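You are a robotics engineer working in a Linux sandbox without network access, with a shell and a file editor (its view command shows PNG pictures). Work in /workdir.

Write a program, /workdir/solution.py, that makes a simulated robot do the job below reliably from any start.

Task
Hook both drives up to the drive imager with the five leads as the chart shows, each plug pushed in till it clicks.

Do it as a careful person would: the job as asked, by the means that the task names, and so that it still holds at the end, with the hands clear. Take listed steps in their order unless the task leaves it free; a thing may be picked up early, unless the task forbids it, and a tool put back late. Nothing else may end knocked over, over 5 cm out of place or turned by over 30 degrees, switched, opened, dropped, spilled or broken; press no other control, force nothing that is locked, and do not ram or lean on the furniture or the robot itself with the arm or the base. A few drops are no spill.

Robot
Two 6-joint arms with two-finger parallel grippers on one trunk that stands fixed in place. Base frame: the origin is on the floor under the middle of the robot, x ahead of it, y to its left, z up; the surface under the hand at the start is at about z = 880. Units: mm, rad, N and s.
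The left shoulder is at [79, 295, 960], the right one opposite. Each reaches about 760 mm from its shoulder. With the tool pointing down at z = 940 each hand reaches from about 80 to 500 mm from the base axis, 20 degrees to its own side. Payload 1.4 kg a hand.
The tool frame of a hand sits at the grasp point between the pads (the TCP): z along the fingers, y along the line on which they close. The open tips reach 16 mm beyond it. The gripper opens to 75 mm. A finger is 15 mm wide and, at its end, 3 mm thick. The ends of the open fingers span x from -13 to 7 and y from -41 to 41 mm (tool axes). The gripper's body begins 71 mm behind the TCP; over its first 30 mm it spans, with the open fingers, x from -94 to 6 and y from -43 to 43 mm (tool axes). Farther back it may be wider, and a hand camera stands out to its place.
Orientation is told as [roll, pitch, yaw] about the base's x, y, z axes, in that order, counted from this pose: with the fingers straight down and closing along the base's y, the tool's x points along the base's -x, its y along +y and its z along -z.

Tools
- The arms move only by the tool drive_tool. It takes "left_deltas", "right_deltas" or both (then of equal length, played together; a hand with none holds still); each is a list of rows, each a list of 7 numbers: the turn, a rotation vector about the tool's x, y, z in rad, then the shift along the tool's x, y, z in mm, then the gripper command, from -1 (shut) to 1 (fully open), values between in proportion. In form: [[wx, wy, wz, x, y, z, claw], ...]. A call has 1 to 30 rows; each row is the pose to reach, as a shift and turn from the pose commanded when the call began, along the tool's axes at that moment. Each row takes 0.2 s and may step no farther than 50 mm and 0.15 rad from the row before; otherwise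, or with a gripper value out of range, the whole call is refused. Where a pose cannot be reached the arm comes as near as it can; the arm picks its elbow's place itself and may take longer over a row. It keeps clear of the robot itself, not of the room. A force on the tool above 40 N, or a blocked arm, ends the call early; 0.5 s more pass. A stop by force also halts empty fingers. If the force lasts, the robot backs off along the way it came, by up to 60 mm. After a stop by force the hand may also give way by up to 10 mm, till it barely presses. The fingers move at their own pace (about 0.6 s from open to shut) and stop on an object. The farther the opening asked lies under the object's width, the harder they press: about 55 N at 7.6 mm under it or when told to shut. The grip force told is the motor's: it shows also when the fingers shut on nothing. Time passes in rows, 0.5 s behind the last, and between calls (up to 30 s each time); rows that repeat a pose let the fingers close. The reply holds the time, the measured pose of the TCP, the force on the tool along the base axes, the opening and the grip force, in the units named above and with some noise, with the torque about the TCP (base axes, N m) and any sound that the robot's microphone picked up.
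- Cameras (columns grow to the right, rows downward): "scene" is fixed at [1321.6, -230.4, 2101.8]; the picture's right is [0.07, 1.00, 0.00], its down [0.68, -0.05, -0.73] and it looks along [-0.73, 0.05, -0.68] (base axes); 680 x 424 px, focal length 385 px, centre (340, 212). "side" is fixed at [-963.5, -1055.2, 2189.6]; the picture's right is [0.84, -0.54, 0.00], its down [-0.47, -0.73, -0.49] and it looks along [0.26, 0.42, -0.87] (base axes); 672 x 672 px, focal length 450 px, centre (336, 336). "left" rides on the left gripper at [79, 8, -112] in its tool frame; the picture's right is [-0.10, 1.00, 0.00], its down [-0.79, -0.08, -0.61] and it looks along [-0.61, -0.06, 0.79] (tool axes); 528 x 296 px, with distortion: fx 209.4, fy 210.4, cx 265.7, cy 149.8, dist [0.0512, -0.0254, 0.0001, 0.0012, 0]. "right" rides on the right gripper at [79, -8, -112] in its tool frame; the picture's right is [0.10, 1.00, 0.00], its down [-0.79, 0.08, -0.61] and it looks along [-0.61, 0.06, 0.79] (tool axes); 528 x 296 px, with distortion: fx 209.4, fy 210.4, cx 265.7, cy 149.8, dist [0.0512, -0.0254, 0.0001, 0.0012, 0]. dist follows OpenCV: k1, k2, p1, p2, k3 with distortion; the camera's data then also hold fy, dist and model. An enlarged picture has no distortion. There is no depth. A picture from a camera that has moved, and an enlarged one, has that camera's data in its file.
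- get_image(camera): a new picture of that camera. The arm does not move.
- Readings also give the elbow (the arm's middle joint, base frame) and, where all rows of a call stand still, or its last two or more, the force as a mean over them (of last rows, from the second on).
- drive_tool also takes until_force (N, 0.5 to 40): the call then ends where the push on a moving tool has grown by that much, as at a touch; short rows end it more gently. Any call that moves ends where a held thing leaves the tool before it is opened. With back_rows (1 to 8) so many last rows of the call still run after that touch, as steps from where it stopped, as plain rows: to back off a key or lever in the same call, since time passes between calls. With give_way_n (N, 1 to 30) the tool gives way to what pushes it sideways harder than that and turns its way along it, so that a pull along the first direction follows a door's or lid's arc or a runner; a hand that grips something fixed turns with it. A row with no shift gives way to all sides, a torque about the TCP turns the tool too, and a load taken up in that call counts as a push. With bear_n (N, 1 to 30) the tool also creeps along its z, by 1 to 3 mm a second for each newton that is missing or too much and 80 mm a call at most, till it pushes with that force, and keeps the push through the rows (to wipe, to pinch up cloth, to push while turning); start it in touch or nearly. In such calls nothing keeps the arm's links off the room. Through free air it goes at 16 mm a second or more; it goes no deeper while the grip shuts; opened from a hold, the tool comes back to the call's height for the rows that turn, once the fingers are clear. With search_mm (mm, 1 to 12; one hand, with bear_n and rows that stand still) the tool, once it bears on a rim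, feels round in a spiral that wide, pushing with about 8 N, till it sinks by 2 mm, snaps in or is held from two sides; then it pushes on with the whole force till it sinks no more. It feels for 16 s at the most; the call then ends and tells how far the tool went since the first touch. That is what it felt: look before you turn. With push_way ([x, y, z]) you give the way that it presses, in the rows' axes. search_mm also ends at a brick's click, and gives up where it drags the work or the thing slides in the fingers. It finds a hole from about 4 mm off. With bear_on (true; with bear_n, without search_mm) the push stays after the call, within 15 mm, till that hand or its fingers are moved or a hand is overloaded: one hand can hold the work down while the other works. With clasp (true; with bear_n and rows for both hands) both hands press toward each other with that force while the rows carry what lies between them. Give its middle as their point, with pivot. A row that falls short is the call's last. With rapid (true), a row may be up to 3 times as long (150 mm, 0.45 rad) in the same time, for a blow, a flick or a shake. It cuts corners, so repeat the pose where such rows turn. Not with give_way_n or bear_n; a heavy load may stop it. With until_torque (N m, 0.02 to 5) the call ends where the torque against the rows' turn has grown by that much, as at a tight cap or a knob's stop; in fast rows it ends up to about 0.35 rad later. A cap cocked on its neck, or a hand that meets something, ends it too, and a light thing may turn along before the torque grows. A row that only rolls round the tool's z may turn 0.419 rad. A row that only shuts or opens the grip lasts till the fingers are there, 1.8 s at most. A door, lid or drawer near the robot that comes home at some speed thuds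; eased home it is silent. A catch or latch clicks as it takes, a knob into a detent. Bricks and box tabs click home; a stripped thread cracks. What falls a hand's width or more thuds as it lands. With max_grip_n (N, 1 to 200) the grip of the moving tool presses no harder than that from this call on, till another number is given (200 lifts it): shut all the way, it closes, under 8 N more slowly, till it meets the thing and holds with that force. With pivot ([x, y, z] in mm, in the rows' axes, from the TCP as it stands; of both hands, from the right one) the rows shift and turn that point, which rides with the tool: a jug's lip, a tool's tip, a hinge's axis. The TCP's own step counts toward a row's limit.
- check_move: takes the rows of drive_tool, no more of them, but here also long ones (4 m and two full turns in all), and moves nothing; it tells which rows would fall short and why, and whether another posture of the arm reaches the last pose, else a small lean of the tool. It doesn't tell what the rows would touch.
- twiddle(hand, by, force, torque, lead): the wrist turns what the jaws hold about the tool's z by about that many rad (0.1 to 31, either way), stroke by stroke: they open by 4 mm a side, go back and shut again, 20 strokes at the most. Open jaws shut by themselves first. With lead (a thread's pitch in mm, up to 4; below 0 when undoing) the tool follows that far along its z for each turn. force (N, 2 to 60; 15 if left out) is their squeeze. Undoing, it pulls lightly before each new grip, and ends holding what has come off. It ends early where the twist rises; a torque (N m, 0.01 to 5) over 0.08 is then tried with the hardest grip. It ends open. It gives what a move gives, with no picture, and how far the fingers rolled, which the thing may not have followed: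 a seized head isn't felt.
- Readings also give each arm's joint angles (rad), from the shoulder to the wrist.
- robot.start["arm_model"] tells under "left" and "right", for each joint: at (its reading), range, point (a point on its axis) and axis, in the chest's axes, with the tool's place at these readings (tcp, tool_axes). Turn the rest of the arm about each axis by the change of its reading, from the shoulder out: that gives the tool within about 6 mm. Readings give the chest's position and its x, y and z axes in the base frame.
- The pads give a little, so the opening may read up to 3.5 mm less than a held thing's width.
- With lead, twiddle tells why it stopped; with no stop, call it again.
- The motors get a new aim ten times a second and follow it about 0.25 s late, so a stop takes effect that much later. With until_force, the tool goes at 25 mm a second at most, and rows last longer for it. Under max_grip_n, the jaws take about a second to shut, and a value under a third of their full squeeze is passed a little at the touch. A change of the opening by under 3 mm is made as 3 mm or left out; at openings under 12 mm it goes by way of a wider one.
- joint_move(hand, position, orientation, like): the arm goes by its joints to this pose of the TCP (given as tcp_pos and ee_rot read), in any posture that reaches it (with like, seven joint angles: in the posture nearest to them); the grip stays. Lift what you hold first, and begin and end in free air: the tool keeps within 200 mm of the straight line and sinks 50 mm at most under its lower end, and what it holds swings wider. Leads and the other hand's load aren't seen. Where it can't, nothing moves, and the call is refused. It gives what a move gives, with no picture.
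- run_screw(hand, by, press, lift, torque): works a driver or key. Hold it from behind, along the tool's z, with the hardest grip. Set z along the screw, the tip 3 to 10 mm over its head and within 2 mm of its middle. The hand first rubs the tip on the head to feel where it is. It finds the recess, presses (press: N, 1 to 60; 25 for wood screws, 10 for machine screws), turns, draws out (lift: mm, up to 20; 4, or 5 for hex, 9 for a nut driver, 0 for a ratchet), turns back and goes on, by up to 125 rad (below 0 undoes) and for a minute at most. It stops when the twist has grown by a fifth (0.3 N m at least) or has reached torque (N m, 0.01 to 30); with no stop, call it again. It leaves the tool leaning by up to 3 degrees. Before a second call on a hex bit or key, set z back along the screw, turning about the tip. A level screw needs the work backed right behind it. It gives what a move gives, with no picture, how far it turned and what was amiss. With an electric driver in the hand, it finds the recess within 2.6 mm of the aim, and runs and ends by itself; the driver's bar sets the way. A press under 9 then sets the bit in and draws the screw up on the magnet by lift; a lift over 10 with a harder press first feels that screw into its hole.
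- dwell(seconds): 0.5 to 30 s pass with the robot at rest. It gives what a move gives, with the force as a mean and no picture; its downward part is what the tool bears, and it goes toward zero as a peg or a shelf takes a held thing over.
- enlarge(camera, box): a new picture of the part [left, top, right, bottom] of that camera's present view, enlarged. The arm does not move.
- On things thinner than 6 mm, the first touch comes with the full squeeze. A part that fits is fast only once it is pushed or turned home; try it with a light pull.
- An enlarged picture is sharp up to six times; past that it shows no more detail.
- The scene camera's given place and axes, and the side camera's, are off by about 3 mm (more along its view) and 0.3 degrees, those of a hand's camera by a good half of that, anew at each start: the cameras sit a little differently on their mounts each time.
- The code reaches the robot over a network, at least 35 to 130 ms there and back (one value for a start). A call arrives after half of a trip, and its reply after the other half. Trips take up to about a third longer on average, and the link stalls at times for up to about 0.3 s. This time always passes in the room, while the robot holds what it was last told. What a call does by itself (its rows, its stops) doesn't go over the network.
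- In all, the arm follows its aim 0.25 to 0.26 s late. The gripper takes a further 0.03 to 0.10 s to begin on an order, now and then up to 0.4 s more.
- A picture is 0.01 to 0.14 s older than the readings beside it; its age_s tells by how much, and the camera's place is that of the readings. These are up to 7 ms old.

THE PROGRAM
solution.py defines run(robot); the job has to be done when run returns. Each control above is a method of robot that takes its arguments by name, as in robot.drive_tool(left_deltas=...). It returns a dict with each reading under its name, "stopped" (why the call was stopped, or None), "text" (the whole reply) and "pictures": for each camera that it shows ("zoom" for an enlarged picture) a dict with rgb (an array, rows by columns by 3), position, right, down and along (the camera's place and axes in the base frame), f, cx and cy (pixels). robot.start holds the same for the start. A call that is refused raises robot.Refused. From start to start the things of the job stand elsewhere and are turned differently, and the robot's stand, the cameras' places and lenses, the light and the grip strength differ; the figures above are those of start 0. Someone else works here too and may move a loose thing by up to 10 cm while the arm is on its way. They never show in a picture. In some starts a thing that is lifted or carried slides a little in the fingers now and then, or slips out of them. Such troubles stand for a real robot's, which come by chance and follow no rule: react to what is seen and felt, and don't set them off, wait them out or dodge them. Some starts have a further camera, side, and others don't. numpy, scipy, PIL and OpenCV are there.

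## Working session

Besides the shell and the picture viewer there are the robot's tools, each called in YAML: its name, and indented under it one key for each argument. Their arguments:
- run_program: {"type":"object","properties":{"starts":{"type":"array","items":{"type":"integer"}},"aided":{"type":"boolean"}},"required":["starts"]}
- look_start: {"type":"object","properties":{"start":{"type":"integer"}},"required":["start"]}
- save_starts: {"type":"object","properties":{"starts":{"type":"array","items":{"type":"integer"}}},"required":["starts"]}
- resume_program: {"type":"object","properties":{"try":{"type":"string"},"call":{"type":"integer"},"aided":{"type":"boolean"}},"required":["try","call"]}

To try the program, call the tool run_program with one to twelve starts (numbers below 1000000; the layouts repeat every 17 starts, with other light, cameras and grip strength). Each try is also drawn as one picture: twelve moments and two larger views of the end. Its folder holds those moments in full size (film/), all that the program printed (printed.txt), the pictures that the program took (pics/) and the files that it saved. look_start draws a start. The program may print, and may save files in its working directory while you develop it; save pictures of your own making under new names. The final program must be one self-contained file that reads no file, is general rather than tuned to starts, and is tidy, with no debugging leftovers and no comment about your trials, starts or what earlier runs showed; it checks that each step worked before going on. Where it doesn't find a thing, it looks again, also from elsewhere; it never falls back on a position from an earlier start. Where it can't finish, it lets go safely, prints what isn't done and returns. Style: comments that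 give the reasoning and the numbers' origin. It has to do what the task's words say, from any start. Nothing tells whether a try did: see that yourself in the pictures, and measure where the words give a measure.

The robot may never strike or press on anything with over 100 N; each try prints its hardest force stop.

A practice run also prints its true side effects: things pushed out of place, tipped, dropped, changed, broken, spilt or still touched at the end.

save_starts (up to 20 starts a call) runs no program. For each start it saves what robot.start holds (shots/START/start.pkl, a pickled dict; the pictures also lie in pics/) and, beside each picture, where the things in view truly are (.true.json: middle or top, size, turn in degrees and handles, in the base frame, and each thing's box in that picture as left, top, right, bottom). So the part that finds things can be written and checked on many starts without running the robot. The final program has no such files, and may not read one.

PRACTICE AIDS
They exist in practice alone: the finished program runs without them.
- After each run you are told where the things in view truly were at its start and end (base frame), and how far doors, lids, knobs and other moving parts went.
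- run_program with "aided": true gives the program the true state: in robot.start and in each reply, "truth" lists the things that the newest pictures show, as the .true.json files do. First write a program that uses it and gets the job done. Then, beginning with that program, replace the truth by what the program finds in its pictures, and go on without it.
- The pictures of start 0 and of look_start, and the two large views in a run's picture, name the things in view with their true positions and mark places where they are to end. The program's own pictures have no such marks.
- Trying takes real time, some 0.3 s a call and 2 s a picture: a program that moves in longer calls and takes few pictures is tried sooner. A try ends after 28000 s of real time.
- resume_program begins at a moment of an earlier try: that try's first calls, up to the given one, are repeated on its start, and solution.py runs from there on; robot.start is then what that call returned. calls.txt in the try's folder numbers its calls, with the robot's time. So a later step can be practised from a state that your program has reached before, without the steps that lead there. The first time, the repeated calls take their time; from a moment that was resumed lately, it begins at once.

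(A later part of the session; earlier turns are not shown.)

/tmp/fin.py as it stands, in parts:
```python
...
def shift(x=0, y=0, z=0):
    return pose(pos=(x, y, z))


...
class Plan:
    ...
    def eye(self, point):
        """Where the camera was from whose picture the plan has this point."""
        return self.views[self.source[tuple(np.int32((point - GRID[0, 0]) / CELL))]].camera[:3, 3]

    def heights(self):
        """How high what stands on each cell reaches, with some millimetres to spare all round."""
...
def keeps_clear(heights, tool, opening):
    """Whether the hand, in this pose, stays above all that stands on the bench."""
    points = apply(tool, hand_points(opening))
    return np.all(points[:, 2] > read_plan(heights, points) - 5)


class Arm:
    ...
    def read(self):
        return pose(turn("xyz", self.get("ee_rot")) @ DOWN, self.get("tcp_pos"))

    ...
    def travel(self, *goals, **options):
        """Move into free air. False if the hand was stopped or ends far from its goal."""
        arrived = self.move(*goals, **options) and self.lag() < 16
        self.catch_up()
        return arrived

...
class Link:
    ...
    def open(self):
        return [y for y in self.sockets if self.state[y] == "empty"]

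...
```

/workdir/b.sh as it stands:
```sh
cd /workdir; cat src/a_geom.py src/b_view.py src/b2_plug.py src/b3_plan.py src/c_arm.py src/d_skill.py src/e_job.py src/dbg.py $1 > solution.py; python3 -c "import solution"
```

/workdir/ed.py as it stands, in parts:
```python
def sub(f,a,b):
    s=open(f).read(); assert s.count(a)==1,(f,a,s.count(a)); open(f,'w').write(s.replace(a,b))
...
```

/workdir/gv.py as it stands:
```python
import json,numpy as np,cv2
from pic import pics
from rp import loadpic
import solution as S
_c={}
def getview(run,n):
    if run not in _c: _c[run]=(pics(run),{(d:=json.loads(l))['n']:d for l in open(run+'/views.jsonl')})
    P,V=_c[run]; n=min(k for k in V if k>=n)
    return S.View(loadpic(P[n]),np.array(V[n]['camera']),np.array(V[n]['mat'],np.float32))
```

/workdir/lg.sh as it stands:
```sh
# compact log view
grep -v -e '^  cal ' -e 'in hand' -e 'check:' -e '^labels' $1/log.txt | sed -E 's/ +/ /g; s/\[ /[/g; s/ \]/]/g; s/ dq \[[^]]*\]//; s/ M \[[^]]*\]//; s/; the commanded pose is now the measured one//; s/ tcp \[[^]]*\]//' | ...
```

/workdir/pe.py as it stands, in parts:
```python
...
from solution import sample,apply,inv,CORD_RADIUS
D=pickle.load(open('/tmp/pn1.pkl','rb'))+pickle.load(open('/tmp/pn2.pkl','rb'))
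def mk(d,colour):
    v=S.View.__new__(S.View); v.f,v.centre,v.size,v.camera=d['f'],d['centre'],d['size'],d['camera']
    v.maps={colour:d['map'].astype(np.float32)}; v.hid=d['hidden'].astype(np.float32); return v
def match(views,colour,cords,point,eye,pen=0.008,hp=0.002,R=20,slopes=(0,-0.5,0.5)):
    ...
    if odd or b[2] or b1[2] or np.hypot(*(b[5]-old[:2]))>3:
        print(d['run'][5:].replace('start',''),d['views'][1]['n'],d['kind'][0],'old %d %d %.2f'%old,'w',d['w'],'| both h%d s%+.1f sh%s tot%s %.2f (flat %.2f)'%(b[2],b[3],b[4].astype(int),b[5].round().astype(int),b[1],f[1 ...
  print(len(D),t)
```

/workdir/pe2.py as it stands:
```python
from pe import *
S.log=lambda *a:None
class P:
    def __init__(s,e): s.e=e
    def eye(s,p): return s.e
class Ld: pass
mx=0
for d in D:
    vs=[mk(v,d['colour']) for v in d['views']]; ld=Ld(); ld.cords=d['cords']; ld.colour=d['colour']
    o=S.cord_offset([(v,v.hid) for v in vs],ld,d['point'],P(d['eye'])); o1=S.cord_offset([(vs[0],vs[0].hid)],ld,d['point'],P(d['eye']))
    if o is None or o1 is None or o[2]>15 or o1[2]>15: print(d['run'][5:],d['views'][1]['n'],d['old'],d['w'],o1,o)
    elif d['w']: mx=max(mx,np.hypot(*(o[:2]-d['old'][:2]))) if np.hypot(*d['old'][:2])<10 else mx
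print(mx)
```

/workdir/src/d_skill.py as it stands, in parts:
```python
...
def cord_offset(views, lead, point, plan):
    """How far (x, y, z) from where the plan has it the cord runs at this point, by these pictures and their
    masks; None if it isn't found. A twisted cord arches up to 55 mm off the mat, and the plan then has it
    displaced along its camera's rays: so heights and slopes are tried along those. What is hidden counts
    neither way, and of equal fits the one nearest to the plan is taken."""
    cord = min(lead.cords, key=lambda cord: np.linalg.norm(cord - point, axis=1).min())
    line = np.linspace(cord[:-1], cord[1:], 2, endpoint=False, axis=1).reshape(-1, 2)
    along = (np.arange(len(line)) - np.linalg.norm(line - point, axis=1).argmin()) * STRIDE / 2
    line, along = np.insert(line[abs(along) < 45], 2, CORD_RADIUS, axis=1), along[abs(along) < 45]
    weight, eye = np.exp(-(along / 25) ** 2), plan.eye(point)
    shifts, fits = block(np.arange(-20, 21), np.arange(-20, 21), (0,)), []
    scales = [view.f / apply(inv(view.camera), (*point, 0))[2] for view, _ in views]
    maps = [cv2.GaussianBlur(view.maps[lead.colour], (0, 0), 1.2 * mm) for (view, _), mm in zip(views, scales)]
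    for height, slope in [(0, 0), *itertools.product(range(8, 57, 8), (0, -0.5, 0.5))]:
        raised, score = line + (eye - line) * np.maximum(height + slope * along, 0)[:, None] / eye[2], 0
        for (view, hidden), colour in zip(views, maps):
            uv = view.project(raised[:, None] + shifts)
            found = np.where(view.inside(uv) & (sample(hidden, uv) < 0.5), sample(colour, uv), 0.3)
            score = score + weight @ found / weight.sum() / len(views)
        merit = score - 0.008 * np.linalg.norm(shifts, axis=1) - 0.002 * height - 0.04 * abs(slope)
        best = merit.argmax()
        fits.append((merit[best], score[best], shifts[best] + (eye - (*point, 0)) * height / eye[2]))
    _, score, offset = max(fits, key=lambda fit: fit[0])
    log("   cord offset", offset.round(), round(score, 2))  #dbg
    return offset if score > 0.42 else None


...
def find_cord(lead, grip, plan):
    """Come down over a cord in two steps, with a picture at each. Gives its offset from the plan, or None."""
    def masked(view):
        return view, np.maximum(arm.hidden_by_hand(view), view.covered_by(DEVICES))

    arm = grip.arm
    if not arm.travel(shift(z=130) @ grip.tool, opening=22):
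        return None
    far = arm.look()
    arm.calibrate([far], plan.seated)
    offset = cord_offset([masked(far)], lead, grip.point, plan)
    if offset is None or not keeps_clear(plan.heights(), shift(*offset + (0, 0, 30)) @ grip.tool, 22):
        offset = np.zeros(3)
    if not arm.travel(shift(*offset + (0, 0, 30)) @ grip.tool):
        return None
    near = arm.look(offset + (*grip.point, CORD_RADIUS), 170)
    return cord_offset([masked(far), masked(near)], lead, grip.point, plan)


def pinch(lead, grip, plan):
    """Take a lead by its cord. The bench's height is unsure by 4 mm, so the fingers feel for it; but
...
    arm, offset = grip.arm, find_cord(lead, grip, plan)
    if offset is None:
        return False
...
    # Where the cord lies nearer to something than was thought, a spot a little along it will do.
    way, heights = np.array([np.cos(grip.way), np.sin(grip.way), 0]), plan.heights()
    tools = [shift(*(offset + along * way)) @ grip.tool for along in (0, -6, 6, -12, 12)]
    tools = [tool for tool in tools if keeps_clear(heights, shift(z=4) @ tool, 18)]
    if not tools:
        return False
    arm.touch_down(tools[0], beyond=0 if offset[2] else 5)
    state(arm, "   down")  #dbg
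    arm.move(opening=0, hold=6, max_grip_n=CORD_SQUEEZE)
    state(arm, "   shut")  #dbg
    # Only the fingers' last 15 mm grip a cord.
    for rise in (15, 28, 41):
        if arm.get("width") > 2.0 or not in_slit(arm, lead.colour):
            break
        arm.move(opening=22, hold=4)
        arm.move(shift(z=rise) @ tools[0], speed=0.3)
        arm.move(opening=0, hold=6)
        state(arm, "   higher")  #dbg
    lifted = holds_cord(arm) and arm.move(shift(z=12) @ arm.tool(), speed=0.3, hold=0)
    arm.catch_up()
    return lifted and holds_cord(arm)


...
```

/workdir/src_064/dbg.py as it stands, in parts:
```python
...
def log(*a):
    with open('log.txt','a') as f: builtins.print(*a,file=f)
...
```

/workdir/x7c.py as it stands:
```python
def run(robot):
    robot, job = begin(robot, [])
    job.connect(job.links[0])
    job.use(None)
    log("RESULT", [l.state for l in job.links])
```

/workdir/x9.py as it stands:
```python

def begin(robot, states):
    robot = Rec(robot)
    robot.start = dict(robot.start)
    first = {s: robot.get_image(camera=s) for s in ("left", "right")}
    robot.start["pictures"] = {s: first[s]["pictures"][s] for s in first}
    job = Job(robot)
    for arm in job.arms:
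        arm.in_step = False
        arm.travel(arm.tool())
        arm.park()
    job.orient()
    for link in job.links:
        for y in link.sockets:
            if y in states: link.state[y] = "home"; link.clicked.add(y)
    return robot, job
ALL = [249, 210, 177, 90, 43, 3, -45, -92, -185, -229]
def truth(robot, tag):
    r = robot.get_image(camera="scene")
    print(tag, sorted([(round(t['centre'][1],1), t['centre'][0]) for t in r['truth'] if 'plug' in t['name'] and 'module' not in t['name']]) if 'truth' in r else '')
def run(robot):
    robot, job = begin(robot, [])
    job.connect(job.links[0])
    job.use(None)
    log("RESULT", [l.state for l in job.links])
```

```bash
cd /workdir && cp runs/069_start294/start.pkl /tmp/s069.pkl && cp runs/065_start294/start.pkl runs/069_start294/start.pkl && cp runs/062_start260/start.pkl runs/063_start260/start.pkl && sed -i 's/mo=re.match(r.\\s+cord offset.*/nums=re.findall(r"-?[0-9.]+",o[-1].split("offset")[1]); old=(float(nums[0]),float(nums[1]),float(nums[-1]))/' pn.py && python3 pn.py /tmp/pn3.pkl 063 069 && sed -i "s#pickle.load(open('/tmp/pn2.pkl','rb'))#pickle.load(open('/tmp/pn2.pkl','rb'))+pickle.load(open('/tmp/pn3.pkl','rb'))#" pe.py && cat > pe3.py <<'E'
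from pe import *
SL=(0,-0.5,0.5,-1,1,-1.6,1.6)
for d in D:
    vs=[mk(v,d['colour']) for v in d['views']]; old=d['old']
    b,f=match(vs,d['colour'],d['cords'],d['point'],d['eye'],slopes=SL)
    b1,f1=match(vs[:1],d['colour'],d['cords'],d['point'],d['eye'],slopes=SL)
    if b[2]>8 or b1[2]>8 or b[3] or b1[3]:
        print(d['run'][5:].replace('start',''),d['views'][1]['n'],d['kind'][0],'w',d['w'],'| both h%d s%+.1f sh%s tot%s %.2f'%(b[2],b[3],b[4].astype(int),b[5].round().astype(int),b[1]),'| far h%d s%+.1f tot%s %.2f'%(b1[2],b1[3],b1[5].round().astype(int),b1[1]))
E
python3 pe3.py
```

```text
5
052_205 444 C w 0.0 | both h48 s+0.5 sh[-1  1] tot[-12  10] 0.83 | far h48 s+0.5 tot[-11  10] 0.89
052_205 484 C w 0.0 | both h48 s+0.5 sh[1 0] tot[-10   9] 0.86 | far h48 s+0.5 tot[-11  10] 0.89
052_205 523 C w None | both h8 s+1.6 sh[0 1] tot[-1  2] 0.88 | far h8 s+1.6 tot[-1  1] 0.93
052_205 558 C w 0.2 | both h56 s+0.0 sh[ 8 -1] tot[-5 10] 0.74 | far h40 s+0.0 tot[-7 13] 0.90
052_205 833 S w 1.7 | both h16 s+0.0 sh[-1  1] tot[-9 11] 0.62 | far h16 s+0.0 tot[-7 13] 0.67
052_205 911 S w 2.0 | both h16 s+0.0 sh[-8  8] tot[-15  17] 0.80 | far h24 s+0.0 tot[-15  15] 0.82
052_209 60 C w 0.0 | both h24 s-1.0 sh[-1  0] tot[-5 12] 0.60 | far h16 s-1.0 tot[-7  9] 0.85
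052_224 518 C w 4.1 | both h56 s-1.6 sh[20  8] tot[3 9] 0.58 | far h56 s-1.0 tot[3 8] 0.77
052_224 559 C w 2.0 | both h8 s+0.0 sh[2 2] tot[1 0] 0.59 | far h8 s+0.5 tot[ 0 -1] 0.82
056_215 376 C w 3.4 | both h8 s+1.0 sh[0 2] tot[-2  4] 0.64 | far h24 s+0.0 tot[-8  7] 0.67
056_215 490 D w 1.9 | both h8 s+0.5 sh[-2  1] tot[-6  0] 0.64 | far h8 s+0.5 tot[-6  0] 0.54
056_215 581 D w None | both h8 s+0.5 sh[-6  1] tot[-10   0] 0.72 | far h16 s+0.5 tot[-10   0] 0.73
056_226 57 C w 0.0 | both h16 s-1.0 sh[-5 -1] tot[-8  7] 0.61 | far h16 s-1.6 tot[-3  9] 0.85
062_260 57 C w 0.0 | both h16 s-1.0 sh[-2 -1] tot[-5  7] 0.56 | far h16 s-1.0 tot[-5  6] 0.79
062_260 462 S w 0.0 | both h32 s+0.0 sh[-11 -17] tot[-25 -12] 0.60 | far h24 s+0.0 tot[-22   1] 0.61
062_260 497 S w None | both h40 s+0.0 sh[ 0 -6] tot[-15   1] 0.48 | far h16 s+0.0 tot[-14 -17] 0.74
062_260 531 S w None | both h40 s+0.0 sh[-1 -6] tot[-16   1] 0.48 | far h16 s+0.0 tot[-14 -17] 0.76
062_260 565 S w 3.2 | both h16 s-1.0 sh[-1  2] tot[-7  7] 0.78 | far h16 s-1.0 tot[-6  5] 0.80
062_260 584 D w 3.2 | both h8 s-0.5 sh[ 0 -2] tot[-2  1] 0.67 | far h8 s-0.5 tot[-2  1] 0.65
062_260 634 C w 3.6 | both h8 s-0.5 sh[-2  3] tot[-4  5] 0.78 | far h8 s-0.5 tot[-3  3] 0.84
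062_260 820 C w 5.0 | both h56 s+0.0 sh[  2 -10] tot[-20 -33] 0.74 | far h56 s+0.0 tot[-23 -33] 0.94
062_260 902 S w None | both h16 s+0.5 sh[-13  -3] tot[-21   2] 0.63 | far h0 s+0.0 tot[16 10] 0.65
062_260 926 D w 0.0 | both h32 s+0.0 sh[-4  1] tot[-16   2] 0.66 | far h40 s+0.0 tot[-15   1] 0.91
062_260 944 D w 3.2 | both h24 s+0.0 sh[-4  3] tot[-12   3] 0.76 | far h32 s+0.0 tot[-13   0] 0.90
062_260 999 D w 2.9 | both h16 s+0.0 sh[0 0] tot[-4 -2] 0.87 | far h8 s+0.0 tot[-4  1] 0.87
062_265 324 C w 3.2 | both h8 s+0.5 sh[ 9 -1] tot[ 5 -2] 0.72 | far h0 s+0.0 tot[ 7 -1] 0.76
065_277 57 C w 0.0 | both h32 s+1.0 sh[-1  0] tot[-6 17] 0.79 | far h32 s+1.0 tot[-5 17] 0.81
065_294 100 C w 0.0 | both h32 s-1.0 sh[ 2 -2] tot[-3 15] 0.85 | far h24 s-1.0 tot[-5 12] 0.84
065_294 128 C w 0.0 | both h24 s-1.0 sh[ 0 -1] tot[-4 11] 0.82 | far h24 s-1.0 tot[-4 12] 0.80
065_294 155 C w None | both h32 s-0.5 sh[ 4 16] tot[-2 35] 0.77 | far h56 s-0.5 tot[-8 36] 0.77
065_294 175 C w 0.0 | both h24 s-1.0 sh[-1 -1] tot[-5 11] 0.83 | far h24 s-1.0 tot[-4 12] 0.82
065_294 203 C w None | both h56 s-0.5 sh[0 2] tot[-12  35] 0.72 | far h56 s-0.5 tot[-12  36] 0.76
063_260 53 S w 0.0 | both h40 s-0.5 sh[-2  1] tot[-20   8] 0.52 | far h40 s-0.5 tot[-20   6] 0.62
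063_260 99 S w 0.4 | both h40 s-0.5 sh[-1  1] tot[-18   4] 0.47 | far h24 s+0.0 tot[-21  -4] 0.63
063_260 155 S w 0.0 | both h40 s+0.0 sh[ -8 -15] tot[-27 -12] 0.64 | far h24 s+0.0 tot[-25  -3] 0.62
069_294 30 C w 0.0 | both h16 s-1.0 sh[-4  0] tot[-7  8] 0.59 | far h16 s-1.6 tot[-3  9] 0.80
069_294 104 C w 0.0 | both h16 s+0.0 sh[0 0] tot[-10   1] 0.98 | far h16 s+0.0 tot[-10   1] 0.99
```

```bash
cd /workdir && cat > /tmp/e12.py <<'E'
from ed import *
sub('src/d_skill.py', '''    masks; None if it isn't found. A twisted cord arches up to 55 mm off the mat, and the plan then has it
    displaced along its camera's rays: so heights and slopes are tried along those. What is hidden counts
    neither way, and of equal fits the one nearest to the plan is taken."""''', '''    masks. A twisted cord arches up to 60 mm off the mat, and the plan then has it displaced along its
    camera's rays: so heights and slopes are tried along those. What is hidden counts neither way, and of
    equal fits the one nearest to the plan is taken. None if it isn't found, or if it rises at 45 degrees
    or more: that is the bend of an upright loop, on which a finger would land."""''')
sub('src/d_skill.py', "itertools.product(range(8, 57, 8), (0, -0.5, 0.5))", "itertools.product(range(8, 65, 8), (0, -0.5, 0.5, -1, 1, -1.6, 1.6))")
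sub('src/d_skill.py', '''        fits.append((merit[best], score[best], shifts[best] + (eye - (*point, 0)) * height / eye[2]))
    _, score, offset = max(fits, key=lambda fit: fit[0])
    log("   cord offset", offset.round(), round(score, 2))  #dbg
    return offset if score > 0.42 else None''', '''        fits.append((merit[best], score[best], slope, shifts[best] + (eye - (*point, 0)) * height / eye[2]))
    _, score, slope, offset = max(fits, key=lambda fit: fit[0])
    log("   cord offset", offset.round(), "slope", slope, round(score, 2))  #dbg
    return offset if score > 0.42 and abs(slope) < 1 else None''')
sub('src/d_skill.py', '''    if offset is None or not keeps_clear(plan.heights(), shift(*offset + (0, 0, 30)) @ grip.tool, 22):
        offset = np.zeros(3)
    if not arm.travel(shift(*offset + (0, 0, 30)) @ grip.tool):
        return None
''', '''    if offset is None:
        return None
    over = shift(z=30) @ shift(*offset) @ grip.tool
    if not arm.travel(over if keeps_clear(plan.heights(), over, 22) else shift(z=30) @ grip.tool):
        return None
''')
E
PYTHONPATH=. python3 /tmp/e12.py; cat x6.py x7c.py > x9.py && sh b.sh x9.py; python3 final.py /tmp/fin.py; python3 pe2.py | grep -c None;  python3 pe2.py | grep 'None\s*$\|None \[' | cut -c1-110
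```

```text
undefined set()
unused []
unused attrs []
1964 lines; 0 over 120
18
052_start205 523 (0.0, 1.0, 0.29) None None None
052_start209 60 (-25.0, -2.0, 0.56) 0.0 None None
052_start224 518 (-10.0, -30.0, 0.68) 4.1 None None
056_start215 376 (0.0, 19.0, 0.54) 3.4 [-8.18  7.23 24.  ] None
056_start215 581 (-10.0, -6.0, 0.41) None [-10.41   0.04  16.  ] [-10.2   -0.48   8.  ]
056_start226 57 (-29.0, -4.0, 0.53) 0.0 None None
062_start260 57 (-27.0, -5.0, 0.53) 0.0 None None
062_start260 497 (-28.0, -19.0, 0.4) None [-13.89 -17.07  16.  ] [-14.73   1.33  40.  ]
062_start260 531 (-29.0, -20.0, 0.4) None [-13.89 -17.01  16.  ] [-15.71   1.48  40.  ]
062_start260 565 (-14.0, 7.0, 0.61) 3.2 None None
062_start260 902 (29.0, 14.0, 0.6) None [16. 10.  0.] [-21.48   1.59  16.  ]
065_start277 57 (-7.0, -2.0, 0.85) 0.0 None None
065_start294 100 (-13.0, -12.0, 0.62) 0.0 None None
065_start294 128 (-14.0, -6.0, 0.64) 0.0 None None
065_start294 155 (30.0, 30.0, 0.35) None [-7.99 36.07 56.  ] [-2.28 34.9  32.  ]
065_start294 175 (-13.0, -7.0, 0.71) 0.0 None None
065_start294 203 (30.0, 30.0, 0.41) None [-12.16  35.66  56.  ] [-12.16  34.66  56.  ]
069_start294 30 (-11.0, 4.0, 0.54) 0.0 None None
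```

resume_program:
  try: "065_start294"
  call: 83

```text
start 294: the program ran to its end; ended at 409 s after 165 calls; force stops 0; side effects: none; picture: runs/070_start294/film.png
truly, at the start (base frame, mm): red data lead middle [304.0, -79.0, 743.0]; red data plug middle [400.0, -95.0, 745.0], turned -115.0 degrees; red data plug middle [375.0, -141.0, 745.0], turned -115.0 degrees; yellow power lead middle [401.0, 318.0, 743.0]; yellow power plug middle [475.0, 380.0, 745.0], turned -67.0 degrees; yellow power plug middle [497.0, 329.0, 745.0], turned -67.0 degrees; green serial lead middle [312.0, -8.0, 768.0]; green serial plug middle [392.0, 18.0, 746.0], turned -42.0 degrees; green serial plug middle [404.0, -30.0, 749.0], turned -15.0 degrees; yellow power lead middle [630.0, -330.0, 743.0]; yellow power plug middle [674.0, -238.0, 745.0], turned -70.0 degrees; yellow power plug middle [693.0, -291.0, 745.0], turned -70.0 degrees; blue data lead middle [336.0, 96.0, 743.0]; blue data plug middle [432.0, 105.0, 745.0], turned -101.0 degrees; blue data plug middle [421.0, 50.0, 745.0], turned -101.0 degrees; plug-in power module middle [320.0, 523.0, 763.0], turned -90.0 degrees
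truly, at the end (base frame, mm): red data lead middle [313.0, 232.0, 743.0]; red data plug middle [408.0, 264.0, 745.0], turned -89.0 degrees; red data plug middle [402.0, 193.0, 745.0], turned -94.0 degrees; yellow power lead middle [314.0, 365.0, 744.0]; yellow power plug middle [403.0, 409.0, 746.0], turned -84.0 degrees; yellow power plug middle [409.0, 329.0, 746.0], turned -92.0 degrees; green serial lead middle [383.0, 55.0, 762.0]; green serial plug middle [466.0, 142.0, 776.0], turned -90.0 degrees; green serial plug middle [466.0, -32.0, 776.0], turned -90.0 degrees; yellow power lead middle [630.0, -330.0, 743.0]; yellow power plug middle [674.0, -238.0, 745.0], turned -70.0 degrees; yellow power plug middle [693.0, -291.0, 745.0], turned -70.0 degrees; blue data lead middle [314.0, -307.0, 743.0]; blue data plug middle [412.0, -329.0, 746.0], turned -87.0 degrees; plug-in power module middle [320.0, 523.0, 763.0], turned -90.0 degrees; slim graphics card middle [465.0, 520.0, 783.0], turned -90.0 degrees
```

```bash
cd /workdir; sh lg.sh runs/070_start294 170 | tail -70
```

```text
RESYNC [-0.2 0.2 -0.3] False
RESYNC [0. 0. 0.] False
24 seen blue (-77,-233,4) (-66,-295,1) [300, 300] | green (-86,52,11) (-73,5,-13) [300, 300] | red (-78,-60,-24) (-104,-106,-25) [300, 300] | yellow (-69,364,-2) (-75,445
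CARRY green [-79.9 28.69] by left at [-217.93 18.08] longer 150.0 lean 0.0 to 90.0 cost 0 0
 cord offset [-6. 9. 16.] slope -1 0.83
28 laid left [-212.6 16.3 144.] [-105.4 0.6 -0.6] cmd-read [-0.2 0.2 -1.1] F [-0.5 0.2 1.] w 21.4 0.0 
 CARRY FAILED
42 seen blue (-77,-232,4) (-65,-294,0) [300, 300] | green (-85,52,11) (-73,5,-14) [300, 300] | red (-103,-105,-24) (-78,-59,-24) [300, 300] | yellow (-74,445,5) (-68,365,
CARRY green [-79.65 28.76] by left at [-217.47 16.65] longer 150.0 lean 0.0 to 90.0 cost 120 120
 cord offset [-4. 12. 24.] slope -1 0.84
46 laid left [-217.3 17.5 144.5] [-103.2 0.5 0.] cmd-read [0. -0.9 -0.5] F [-1.3 4.5 0.] w 22.1 0.1 
 CARRY FAILED
60 seen blue (-65,-294,2) (-77,-232,5) [300, 300] | green (-85,52,11) (-73,5,-14) [300, 300] | red (-103,-105,-24) (-78,-59,-24) [300, 300] | yellow (-68,365,-2) (-74,445
CARRY green [-79.55 28.81] by left at [-198.13 -10.22] longer 186.0 lean 0.0 to 90.0 cost 142 146
 cord offset [-11. 35. 56.] slope -0.5 0.78
 cord offset [-14. 35. 56.] slope -0.5 0.81
 short 4.1 [0.71 1.] F [-0.4 -1.1 0.3]
 short -0.2 [0.19 0.55] F [-0.1 1. 0.7]
68 down left [-211.4 24.7 61.8] [-28.5 -0.4 0.1] cmd-read [-1.3 0.6 -1.9] F [-0.1 1. 0.7] w 22.1 0.1 
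69 shut left [-212.3 25.1 59.5] [-28.7 0. -0.1] cmd-read [-0.4 0.2 0.4] F [0.4 -0.2 0.4] w 3.2 14.2 
72 laid left [-215.5 96.1 22.5] [-89.8 -0.5 0.2] cmd-read [-2.9 1.9 -1.6] F [0.5 0. 0.3] w 3.2 14.6 
 strands 1 uneven 36.0 over the edge 0
87 seen blue (-77,-232,4) (-64,-294,1) [300, 300] | green (-110,23,-6) (-57,70,-13) [300, 300] | red (-103,-106,-25) (-77,-59,-24) [300, 300] | yellow (-74,446,5) (-69,36
CARRY red [-90.53 -82.94] by left at [-224.47 -19.63] longer 150.0 lean 0.0 to 264.0 cost 0 39
 cord offset [-1. 0. 0.] slope 0 0.74
 cord offset [-2. 1. 0.] slope 0 0.74
 short 1.9 [-0.07 -0.8] F [0. 0.1 0.8]
 short 0.2 [0.32 -1.37] F [0.4 -0.7 2.8]
 short -0.1 [0.32 -1.37] F [0.6 -0.8 4.6]
96 down left [-226.5 -20.9 15.9] [-110.7 -0. 0.3] cmd-read [-0.1 2.1 -7.4] F [0.6 -0.8 4.6] w 22.1 0.1 
97 shut left [-228.1 -19.4 15.8] [-110.8 -0. -0.] cmd-read [1.5 0.6 -7.2] F [-0.6 -0.5 3.8] w 3.2 15.4 
101 laid left [-221.1 271.1 21.7] [-89.9 -0.2 0.2] cmd-read [-0.9 0.9 -0.8] F [0.8 -0.2 0.9] w 3.2 14.6 
 strands 2 uneven 0.0 over the edge 0
116 seen blue (-76,-232,4) (-65,-295,0) [300, 300] | green (-110,23,-7) (-58,69,-13) [300, 300] | red (-70,300,1) (-75,228,-3) [300, 300] | yellow (-75,445,5) (-69,365,-2
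PLUG green [-110.2 23.7 5.6] ypr [-7.1 -0.5 2.] to 3 left tilt 0.5
 hover [-111. 23.3 6.5] ypr [-7.1 -0.1 -0.2] 0.8673469387755102
 short 2.4 [-1.55 1.75] F [-0.6 -0.2 1.]
 short 0.8 [-1.36 1.47] F [-0.6 0.7 2.4]
 short 0.5 [-1.36 1.57] F [-1.9 2.8 5.7]
122 down left [-119.4 25.7 19.] [-7. -28.9 0.3] cmd-read [-1. 0.3 -7.7] F [-1.9 2.8 5.7] w 22.0 0.1 
123 shut left [-118.1 23.7 18.9] [-6.7 -29.4 -0.3] cmd-read [-2.2 2.3 -7.8] F [-0.3 0.4 1.7] w 11.0 52.1 
 tip [-16.4 -3.8 1.5] ypr [0.3 -0.3 -0.5] miss [-4.68 -6.63] aim [0. 0.7]
 tip [1.7 0.4 -0.5] ypr [0.7 0.5 -1.7] miss [0.44 0.01] aim [0. 0.7]
 push 18 None 4.8 [-0.1 -2.2 -2.]
 push 26 snap 9.1 [1.4 -2.4 -1.5]
 push 18 None 9.3 [-2.4 -0.9 -1.6]
 PUSH OK
141 seen green (-42,70,16) [300] | red (-75,228,-3) (-70,300,0) [300, 300]
PLUG green [-42.2 70.7 5.7] ypr [16.3 0.2 5.] to 177.0 left tilt 0.5
 hover [-41.9 70.6 6.3] ypr [16.1 -0.4 -0.5] 1.0
 short 3.5 [-0.39 -0.27] F [-1.6 0.6 0.7]
 short 0.6 [-0.11 -0.25] F [-0.6 0.5 2.2]
 short 0.3 [-0.11 -0.35] F [-2.7 2. 3.7]
 short 0.1 [0.1 -0.35] F [-3.9 2. 6.5]
148 down left [-48.6 68.3 18.4] [15.8 -28.9 0.] cmd-read [1.5 1. -10.5] F [-3.9 2. 6.5] w 22.1 0.1 
149 shut left [-47.4 67.1 18.5] [15.9 -28.9 -0.3] cmd-read [0.3 2.2 -10.7] F [-2.2 1.4 4.4] w 11.0 51.6 
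 tip [-14.3 -2.7 4.6] ypr [-0.2 -0.1 0.] miss [-3.61 -2.72] aim [0. 0.7]
 tip [-0.2 0.2 0.4] ypr [0.2 -0.2 0.2] miss [0.17 -0.06] aim [0. 0.7]
 push 18 None 1.5 [-0.3 -0.3 -2.2]
 push 26 None 3.3 [-6.5 1.6 -1.]
STOP stopped in row 6 (left hand): the arm was blocked
 push 32 snap 6.4 [-1. 0.2 -4.7]
 push 18 None 7.9 [-0.9 -2.1 -4.6]
 PUSH OK
RESYNC [-3.71 -3.22 -0.58] False
RESULT [{177.0: 'home', 3: 'home'}, {210.0: 'empty', 43: 'empty'}, {249.0: 'empty', 90: 'empty'}, {-45: 'empty', -185.0: 'empty'}, {-92: 'empty', -229.0: 'empty'}]
```

```bash
cd /workdir; diff -ru src_064 src
```

```text
diff -ru src_064/b3_plan.py src/b3_plan.py
--- src_064/b3_plan.py	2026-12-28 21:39:29.001755653 +0000
+++ src/b3_plan.py	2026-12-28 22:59:19.979591348 +0000
@@ -93,6 +93,10 @@
         bare = np.uint8((self.maps["mat"] > 0.5) | ~self.seen)
         self.mat = self.seen & (cv2.erode(cv2.dilate(bare, disc(25)), disc(29)) > 0)
 
+    def eye(self, point):
+        """Where the camera was from whose picture the plan has this point."""
+        return self.views[self.source[tuple(np.int32((point - GRID[0, 0]) / CELL))]].camera[:3, 3]
+
     def heights(self):
         """How high what stands on each cell reaches, with some millimetres to spare all round."""
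         tall = self.seen & ~self.mat & cells_in((-200, 999), (UPSTAND_Y + 50, 999))
diff -ru src_064/d_skill.py src/d_skill.py
--- src_064/d_skill.py	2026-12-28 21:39:29.001805738 +0000
+++ src/d_skill.py	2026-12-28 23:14:30.986747863 +0000
@@ -91,7 +91,7 @@
                 grip.cost = (0.08 * (grip.along - along) ** 2 + 40 * lean + 500 * max(0, lean - 0.3) + 300 * uneven
                              + 25 * abs(skew) + 6 * max(0, 16 - room) + 60 * (abs(same_side + arm.sign * np.pi / 2) > 1)
                              + 100 * (not keeps_clear(looming, grip.tool, 22))
-                             + 80 * sum(np.linalg.norm(point - spot) < 30 for spot in avoid))
+                             + 120 * sum(np.linalg.norm(point - spot) < 30 for spot in avoid))
                 grips.append(grip)
     # Grips at much the same place and turn stand or fall together, so one of each will do.
     distinct = {}
@@ -100,20 +100,32 @@
     return list(distinct.values())[:10]
 
 
-def cord_offset(view, hidden, lead, point):
-    """How far from where the plan has it the cord lies round this point; None if it isn't found.
-    What is hidden counts neither way, and along a straight cord the least shift is taken."""
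-    line = np.vstack([np.linspace(cord[:-1], cord[1:], 2, endpoint=False).reshape(-1, 2) for cord in lead.cords])
-    distance = np.linalg.norm(line - point, axis=1)
-    line, weight = line[distance < 50], np.exp(-(distance[distance < 50] / 25) ** 2)
-    shifts = np.stack(np.meshgrid(*[np.arange(-30, 30.1)] * 2), -1).reshape(-1, 2)
-    uv = view.project(np.insert(line[:, None] + shifts, 2, CORD_RADIUS, axis=2))
-    mm = view.f / apply(inv(view.camera), (*point, 0))[2]
-    found = sample(cv2.GaussianBlur(view.maps[lead.colour], (0, 0), 1.2 * mm), uv)
-    score = weight @ np.where(view.inside(uv) & (sample(hidden, uv) < 0.5), found, 0.3) / weight.sum()
-    best = (score - 0.004 * np.linalg.norm(shifts, axis=1)).argmax()
-    log("   cord offset", shifts[best], round(score[best], 2))  #dbg
-    return shifts[best] if score[best] > 0.42 else None
+def cord_offset(views, lead, point, plan):
+    """How far (x, y, z) from where the plan has it the cord runs at this point, by these pictures and their
+    masks. A twisted cord arches up to 60 mm off the mat, and the plan then has it displaced along its
+    camera's rays: so heights and slopes are tried along those. What is hidden counts neither way, and of
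+    equal fits the one nearest to the plan is taken. None if it isn't found, or if it rises at 45 degrees
+    or more: that is the bend of an upright loop, on which a finger would land."""
+    cord = min(lead.cords, key=lambda cord: np.linalg.norm(cord - point, axis=1).min())
+    line = np.linspace(cord[:-1], cord[1:], 2, endpoint=False, axis=1).reshape(-1, 2)
+    along = (np.arange(len(line)) - np.linalg.norm(line - point, axis=1).argmin()) * STRIDE / 2
+    line, along = np.insert(line[abs(along) < 45], 2, CORD_RADIUS, axis=1), along[abs(along) < 45]
+    weight, eye = np.exp(-(along / 25) ** 2), plan.eye(point)
+    shifts, fits = block(np.arange(-20, 21), np.arange(-20, 21), (0,)), []
+    scales = [view.f / apply(inv(view.camera), (*point, 0))[2] for view, _ in views]
+    maps = [cv2.GaussianBlur(view.maps[lead.colour], (0, 0), 1.2 * mm) for (view, _), mm in zip(views, scales)]
+    for height, slope in [(0, 0), *itertools.product(range(8, 65, 8), (0, -0.5, 0.5, -1, 1, -1.6, 1.6))]:
+        raised, score = line + (eye - line) * np.maximum(height + slope * along, 0)[:, None] / eye[2], 0
+        for (view, hidden), colour in zip(views, maps):
+            uv = view.project(raised[:, None] + shifts)
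+            found = np.where(view.inside(uv) & (sample(hidden, uv) < 0.5), sample(colour, uv), 0.3)
+            score = score + weight @ found / weight.sum() / len(views)
+        merit = score - 0.008 * np.linalg.norm(shifts, axis=1) - 0.002 * height - 0.04 * abs(slope)
+        best = merit.argmax()
+        fits.append((merit[best], score[best], slope, shifts[best] + (eye - (*point, 0)) * height / eye[2]))
+    _, score, slope, offset = max(fits, key=lambda fit: fit[0])
+    log("   cord offset", offset.round(), "slope", slope, round(score, 2))  #dbg
+    return offset if score > 0.42 and abs(slope) < 1 else None
 
 
 def holds_cord(arm):
@@ -130,30 +142,45 @@
     return share > 0.3
 
 
-def pinch(lead, grip, plan):
-    """Take a lead by its cord. The bench's height is unsure by 4 mm, so the fingers feel for it."""
+def find_cord(lead, grip, plan):
+    """Come down over a cord in two steps, with a picture at each. Gives its offset from the plan, or None."""
+    def masked(view):
+        return view, np.maximum(arm.hidden_by_hand(view), view.covered_by(DEVICES))
+
     arm = grip.arm
     if not arm.travel(shift(z=130) @ grip.tool, opening=22):
-        return False
-    arm.calibrate([arm.look()], plan.seated)
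-    if not arm.travel(shift(z=30) @ grip.tool):
-        return False
-    view = arm.look((*grip.point, CORD_RADIUS), 170)
-    offset = cord_offset(view, np.maximum(arm.hidden_by_hand(view), view.covered_by(DEVICES)), lead, grip.point)
+        return None
+    far = arm.look()
+    arm.calibrate([far], plan.seated)
+    offset = cord_offset([masked(far)], lead, grip.point, plan)
+    if offset is None:
+        return None
+    over = shift(z=30) @ shift(*offset) @ grip.tool
+    if not arm.travel(over if keeps_clear(plan.heights(), over, 22) else shift(z=30) @ grip.tool):
+        return None
+    near = arm.look(offset + (*grip.point, CORD_RADIUS), 170)
+    return cord_offset([masked(far), masked(near)], lead, grip.point, plan)
+
+
+def pinch(lead, grip, plan):
+    """Take a lead by its cord. The bench's height is unsure by 4 mm, so the fingers feel for it; but
+    a cord that arches over their pads is taken in the air, 10 mm above their tips."""
+    arm, offset = grip.arm, find_cord(lead, grip, plan)
     if offset is None:
         return False
+    offset[2] = offset[2] - 10 if offset[2] > 20 else 0
     # Where the cord lies nearer to something than was thought, a spot a little along it will do.
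-    way, heights = np.array([np.cos(grip.way), np.sin(grip.way)]), plan.heights()
-    tools = [shift(*(offset + along * way), 0) @ grip.tool for along in (0, -6, 6, -12, 12)]
+    way, heights = np.array([np.cos(grip.way), np.sin(grip.way), 0]), plan.heights()
+    tools = [shift(*(offset + along * way)) @ grip.tool for along in (0, -6, 6, -12, 12)]
     tools = [tool for tool in tools if keeps_clear(heights, shift(z=4) @ tool, 18)]
     if not tools:
         return False
-    arm.touch_down(tools[0], beyond=5)
+    arm.touch_down(tools[0], beyond=0 if offset[2] else 5)
     state(arm, "   down")  #dbg
     arm.move(opening=0, hold=6, max_grip_n=CORD_SQUEEZE)
     state(arm, "   shut")  #dbg
-    # A twisted cord arches up to 50 mm off the mat, and only the fingers' last 15 mm grip it.
-    for rise in (15, 28, 41, 54):
+    # Only the fingers' last 15 mm grip a cord.
+    for rise in (15, 28, 41):
         if arm.get("width") > 2.0 or not in_slit(arm, lead.colour):
             break
         arm.move(opening=22, hold=4)
@@ -394,7 +421,10 @@
         """Ever firmer pushes; tells whether the plug clicked."""
         for force in forces:
             if self.push(force):
-                self.push(PUSHES[0])        # it may click 2 mm before its seat
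+                # It may click 2 mm before its seat. With the arm's give, a seated one reads 6.5 to 10 mm deep.
+                self.push(PUSHES[0])
+                if self.depth() < 6.7:
+                    self.push(PUSHES[1])
                 return True
             # A plug that has got no deeper is on the rim, where a firmer push would turn it.
             if self.depth() < 1.2 and not (self.sight() and self.depth() > 1.2):
diff -ru src_064/e_job.py src/e_job.py
--- src_064/e_job.py	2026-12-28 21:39:29.001770769 +0000
+++ src/e_job.py	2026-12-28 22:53:13.980846264 +0000
@@ -356,7 +356,7 @@
             view = view_of_sockets(self.use(self.arm_for(y)), y, hidden, back)
             if view:
                 seen.append(in_socket(view, link.colour, y))
-                if seen[0] < HOME / 2 or len(seen) == 2 and np.isclose(*seen, atol=1) or len(seen) == 3:
+                if seen[0] < HOME / 2 or len(seen) == 2 and np.isclose(*seen, atol=0.5) or len(seen) == 3:
                     break
         return np.median([out for out in seen if out < np.inf] or seen) if seen else None
 
```

```bash
cd /workdir; sh b.sh; python3 -c "import ast;ast.parse(open('solution.py').read())"; python3 final.py /tmp/fin.py; tail -30 solution.py
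```

```text
undefined set()
unused []
unused attrs []
1964 lines; 0 over 120
    with open(name+'.pkl','wb') as f: pickle.dump({'rgb':view.rgb.astype(np.uint8),'f':view.f,'cx':view.centre[0],'cy':view.centre[1],'camera':view.camera,'mat':view.mat,'hidden':getattr(view,'hidden',np.zeros(1)).astype(bool)},f)
def draw_plan(P,plugs=(),cords=(),name=None,marks=()):
    im=np.zeros(P.grain.shape+(3,),np.float32); im[P.grain<3]=40; im+=P.maps['mat'][...,None]*50
    for c,bgr in (('blue',(255,90,0)),('green',(0,220,0)),('red',(0,0,255)),('yellow',(0,220,220))):
        m=P.maps[c][...,None]; im=im*(1-m)+m*np.array(bgr)
    im=im[::-1,::-1].astype(np.uint8).copy()
    def px(p): return tuple(int(round(8*a)) for a in ((GRID[0,-1,1]-p[1])/CELL,(GRID[-1,0,0]-p[0])/CELL))
    for c,T,*sh in plugs:
        w=WIDTH[KIND[c]]/2; pts=[px(p) for p in apply(T,[(-14,-w,0),(14,-w,0),(24,0,0),(14,w,0),(-14,w,0)])]
        cv2.polylines(im,[np.array(pts)],True,(255,255,255) if abs(T[2,2])>0.8 else (255,0,255),1,cv2.LINE_AA,3)
        if sh: cv2.putText(im,'%d'%(100*sh[0]),tuple(a//8+4 for a in pts[2]),0,0.33,(255,255,255))
    for c in cords:
        for p in c: cv2.circle(im,px(p),8,(255,255,255),-1,cv2.LINE_AA,3)
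    for p in marks: cv2.circle(im,px(p),40,(255,0,255),1,cv2.LINE_AA,3)
    if name: cv2.imwrite(name,im)
    return im
def show(job):
    n=job.arms[0].robot.n
    draw_plan(job.plan,[(l.colour,T) for l in job.loose for T in l.plugs],[c for l in job.loose for c in l.cords],'plan%03d.png'%n)
    log(n,'seen',' | '.join(l.colour+' '+' '.join('(%d,%d,%d%s)'%(T[0,3],T[1,3],np.degrees(heading(T)),'' if abs(roll_of(T))<0.3 else ' ROLL%d'%np.degrees(roll_of(T))) for T in l.plugs)+' %s'%[len(c)*6-6 for c in l.cords] for l in job.loose))
_pending=[]; _look=Arm.look; _drive=Arm.drive
def _flush():
    with open('views.jsonl','a') as f:
        for n,v in _pending: f.write(json.dumps({'n':n,'camera':v.camera.tolist(),'mat':v.mat.tolist()})+'\n')
    _pending.clear()
def _mylook(self,*a,**k):
    v=_look(self,*a,**k); _pending.append((getattr(self.robot,'n',0),v)); return v
def _mydrive(self,*a,**k):
    _flush(); return _drive(self,*a,**k)
Arm.look=_mylook; Arm.drive=_mydrive
```

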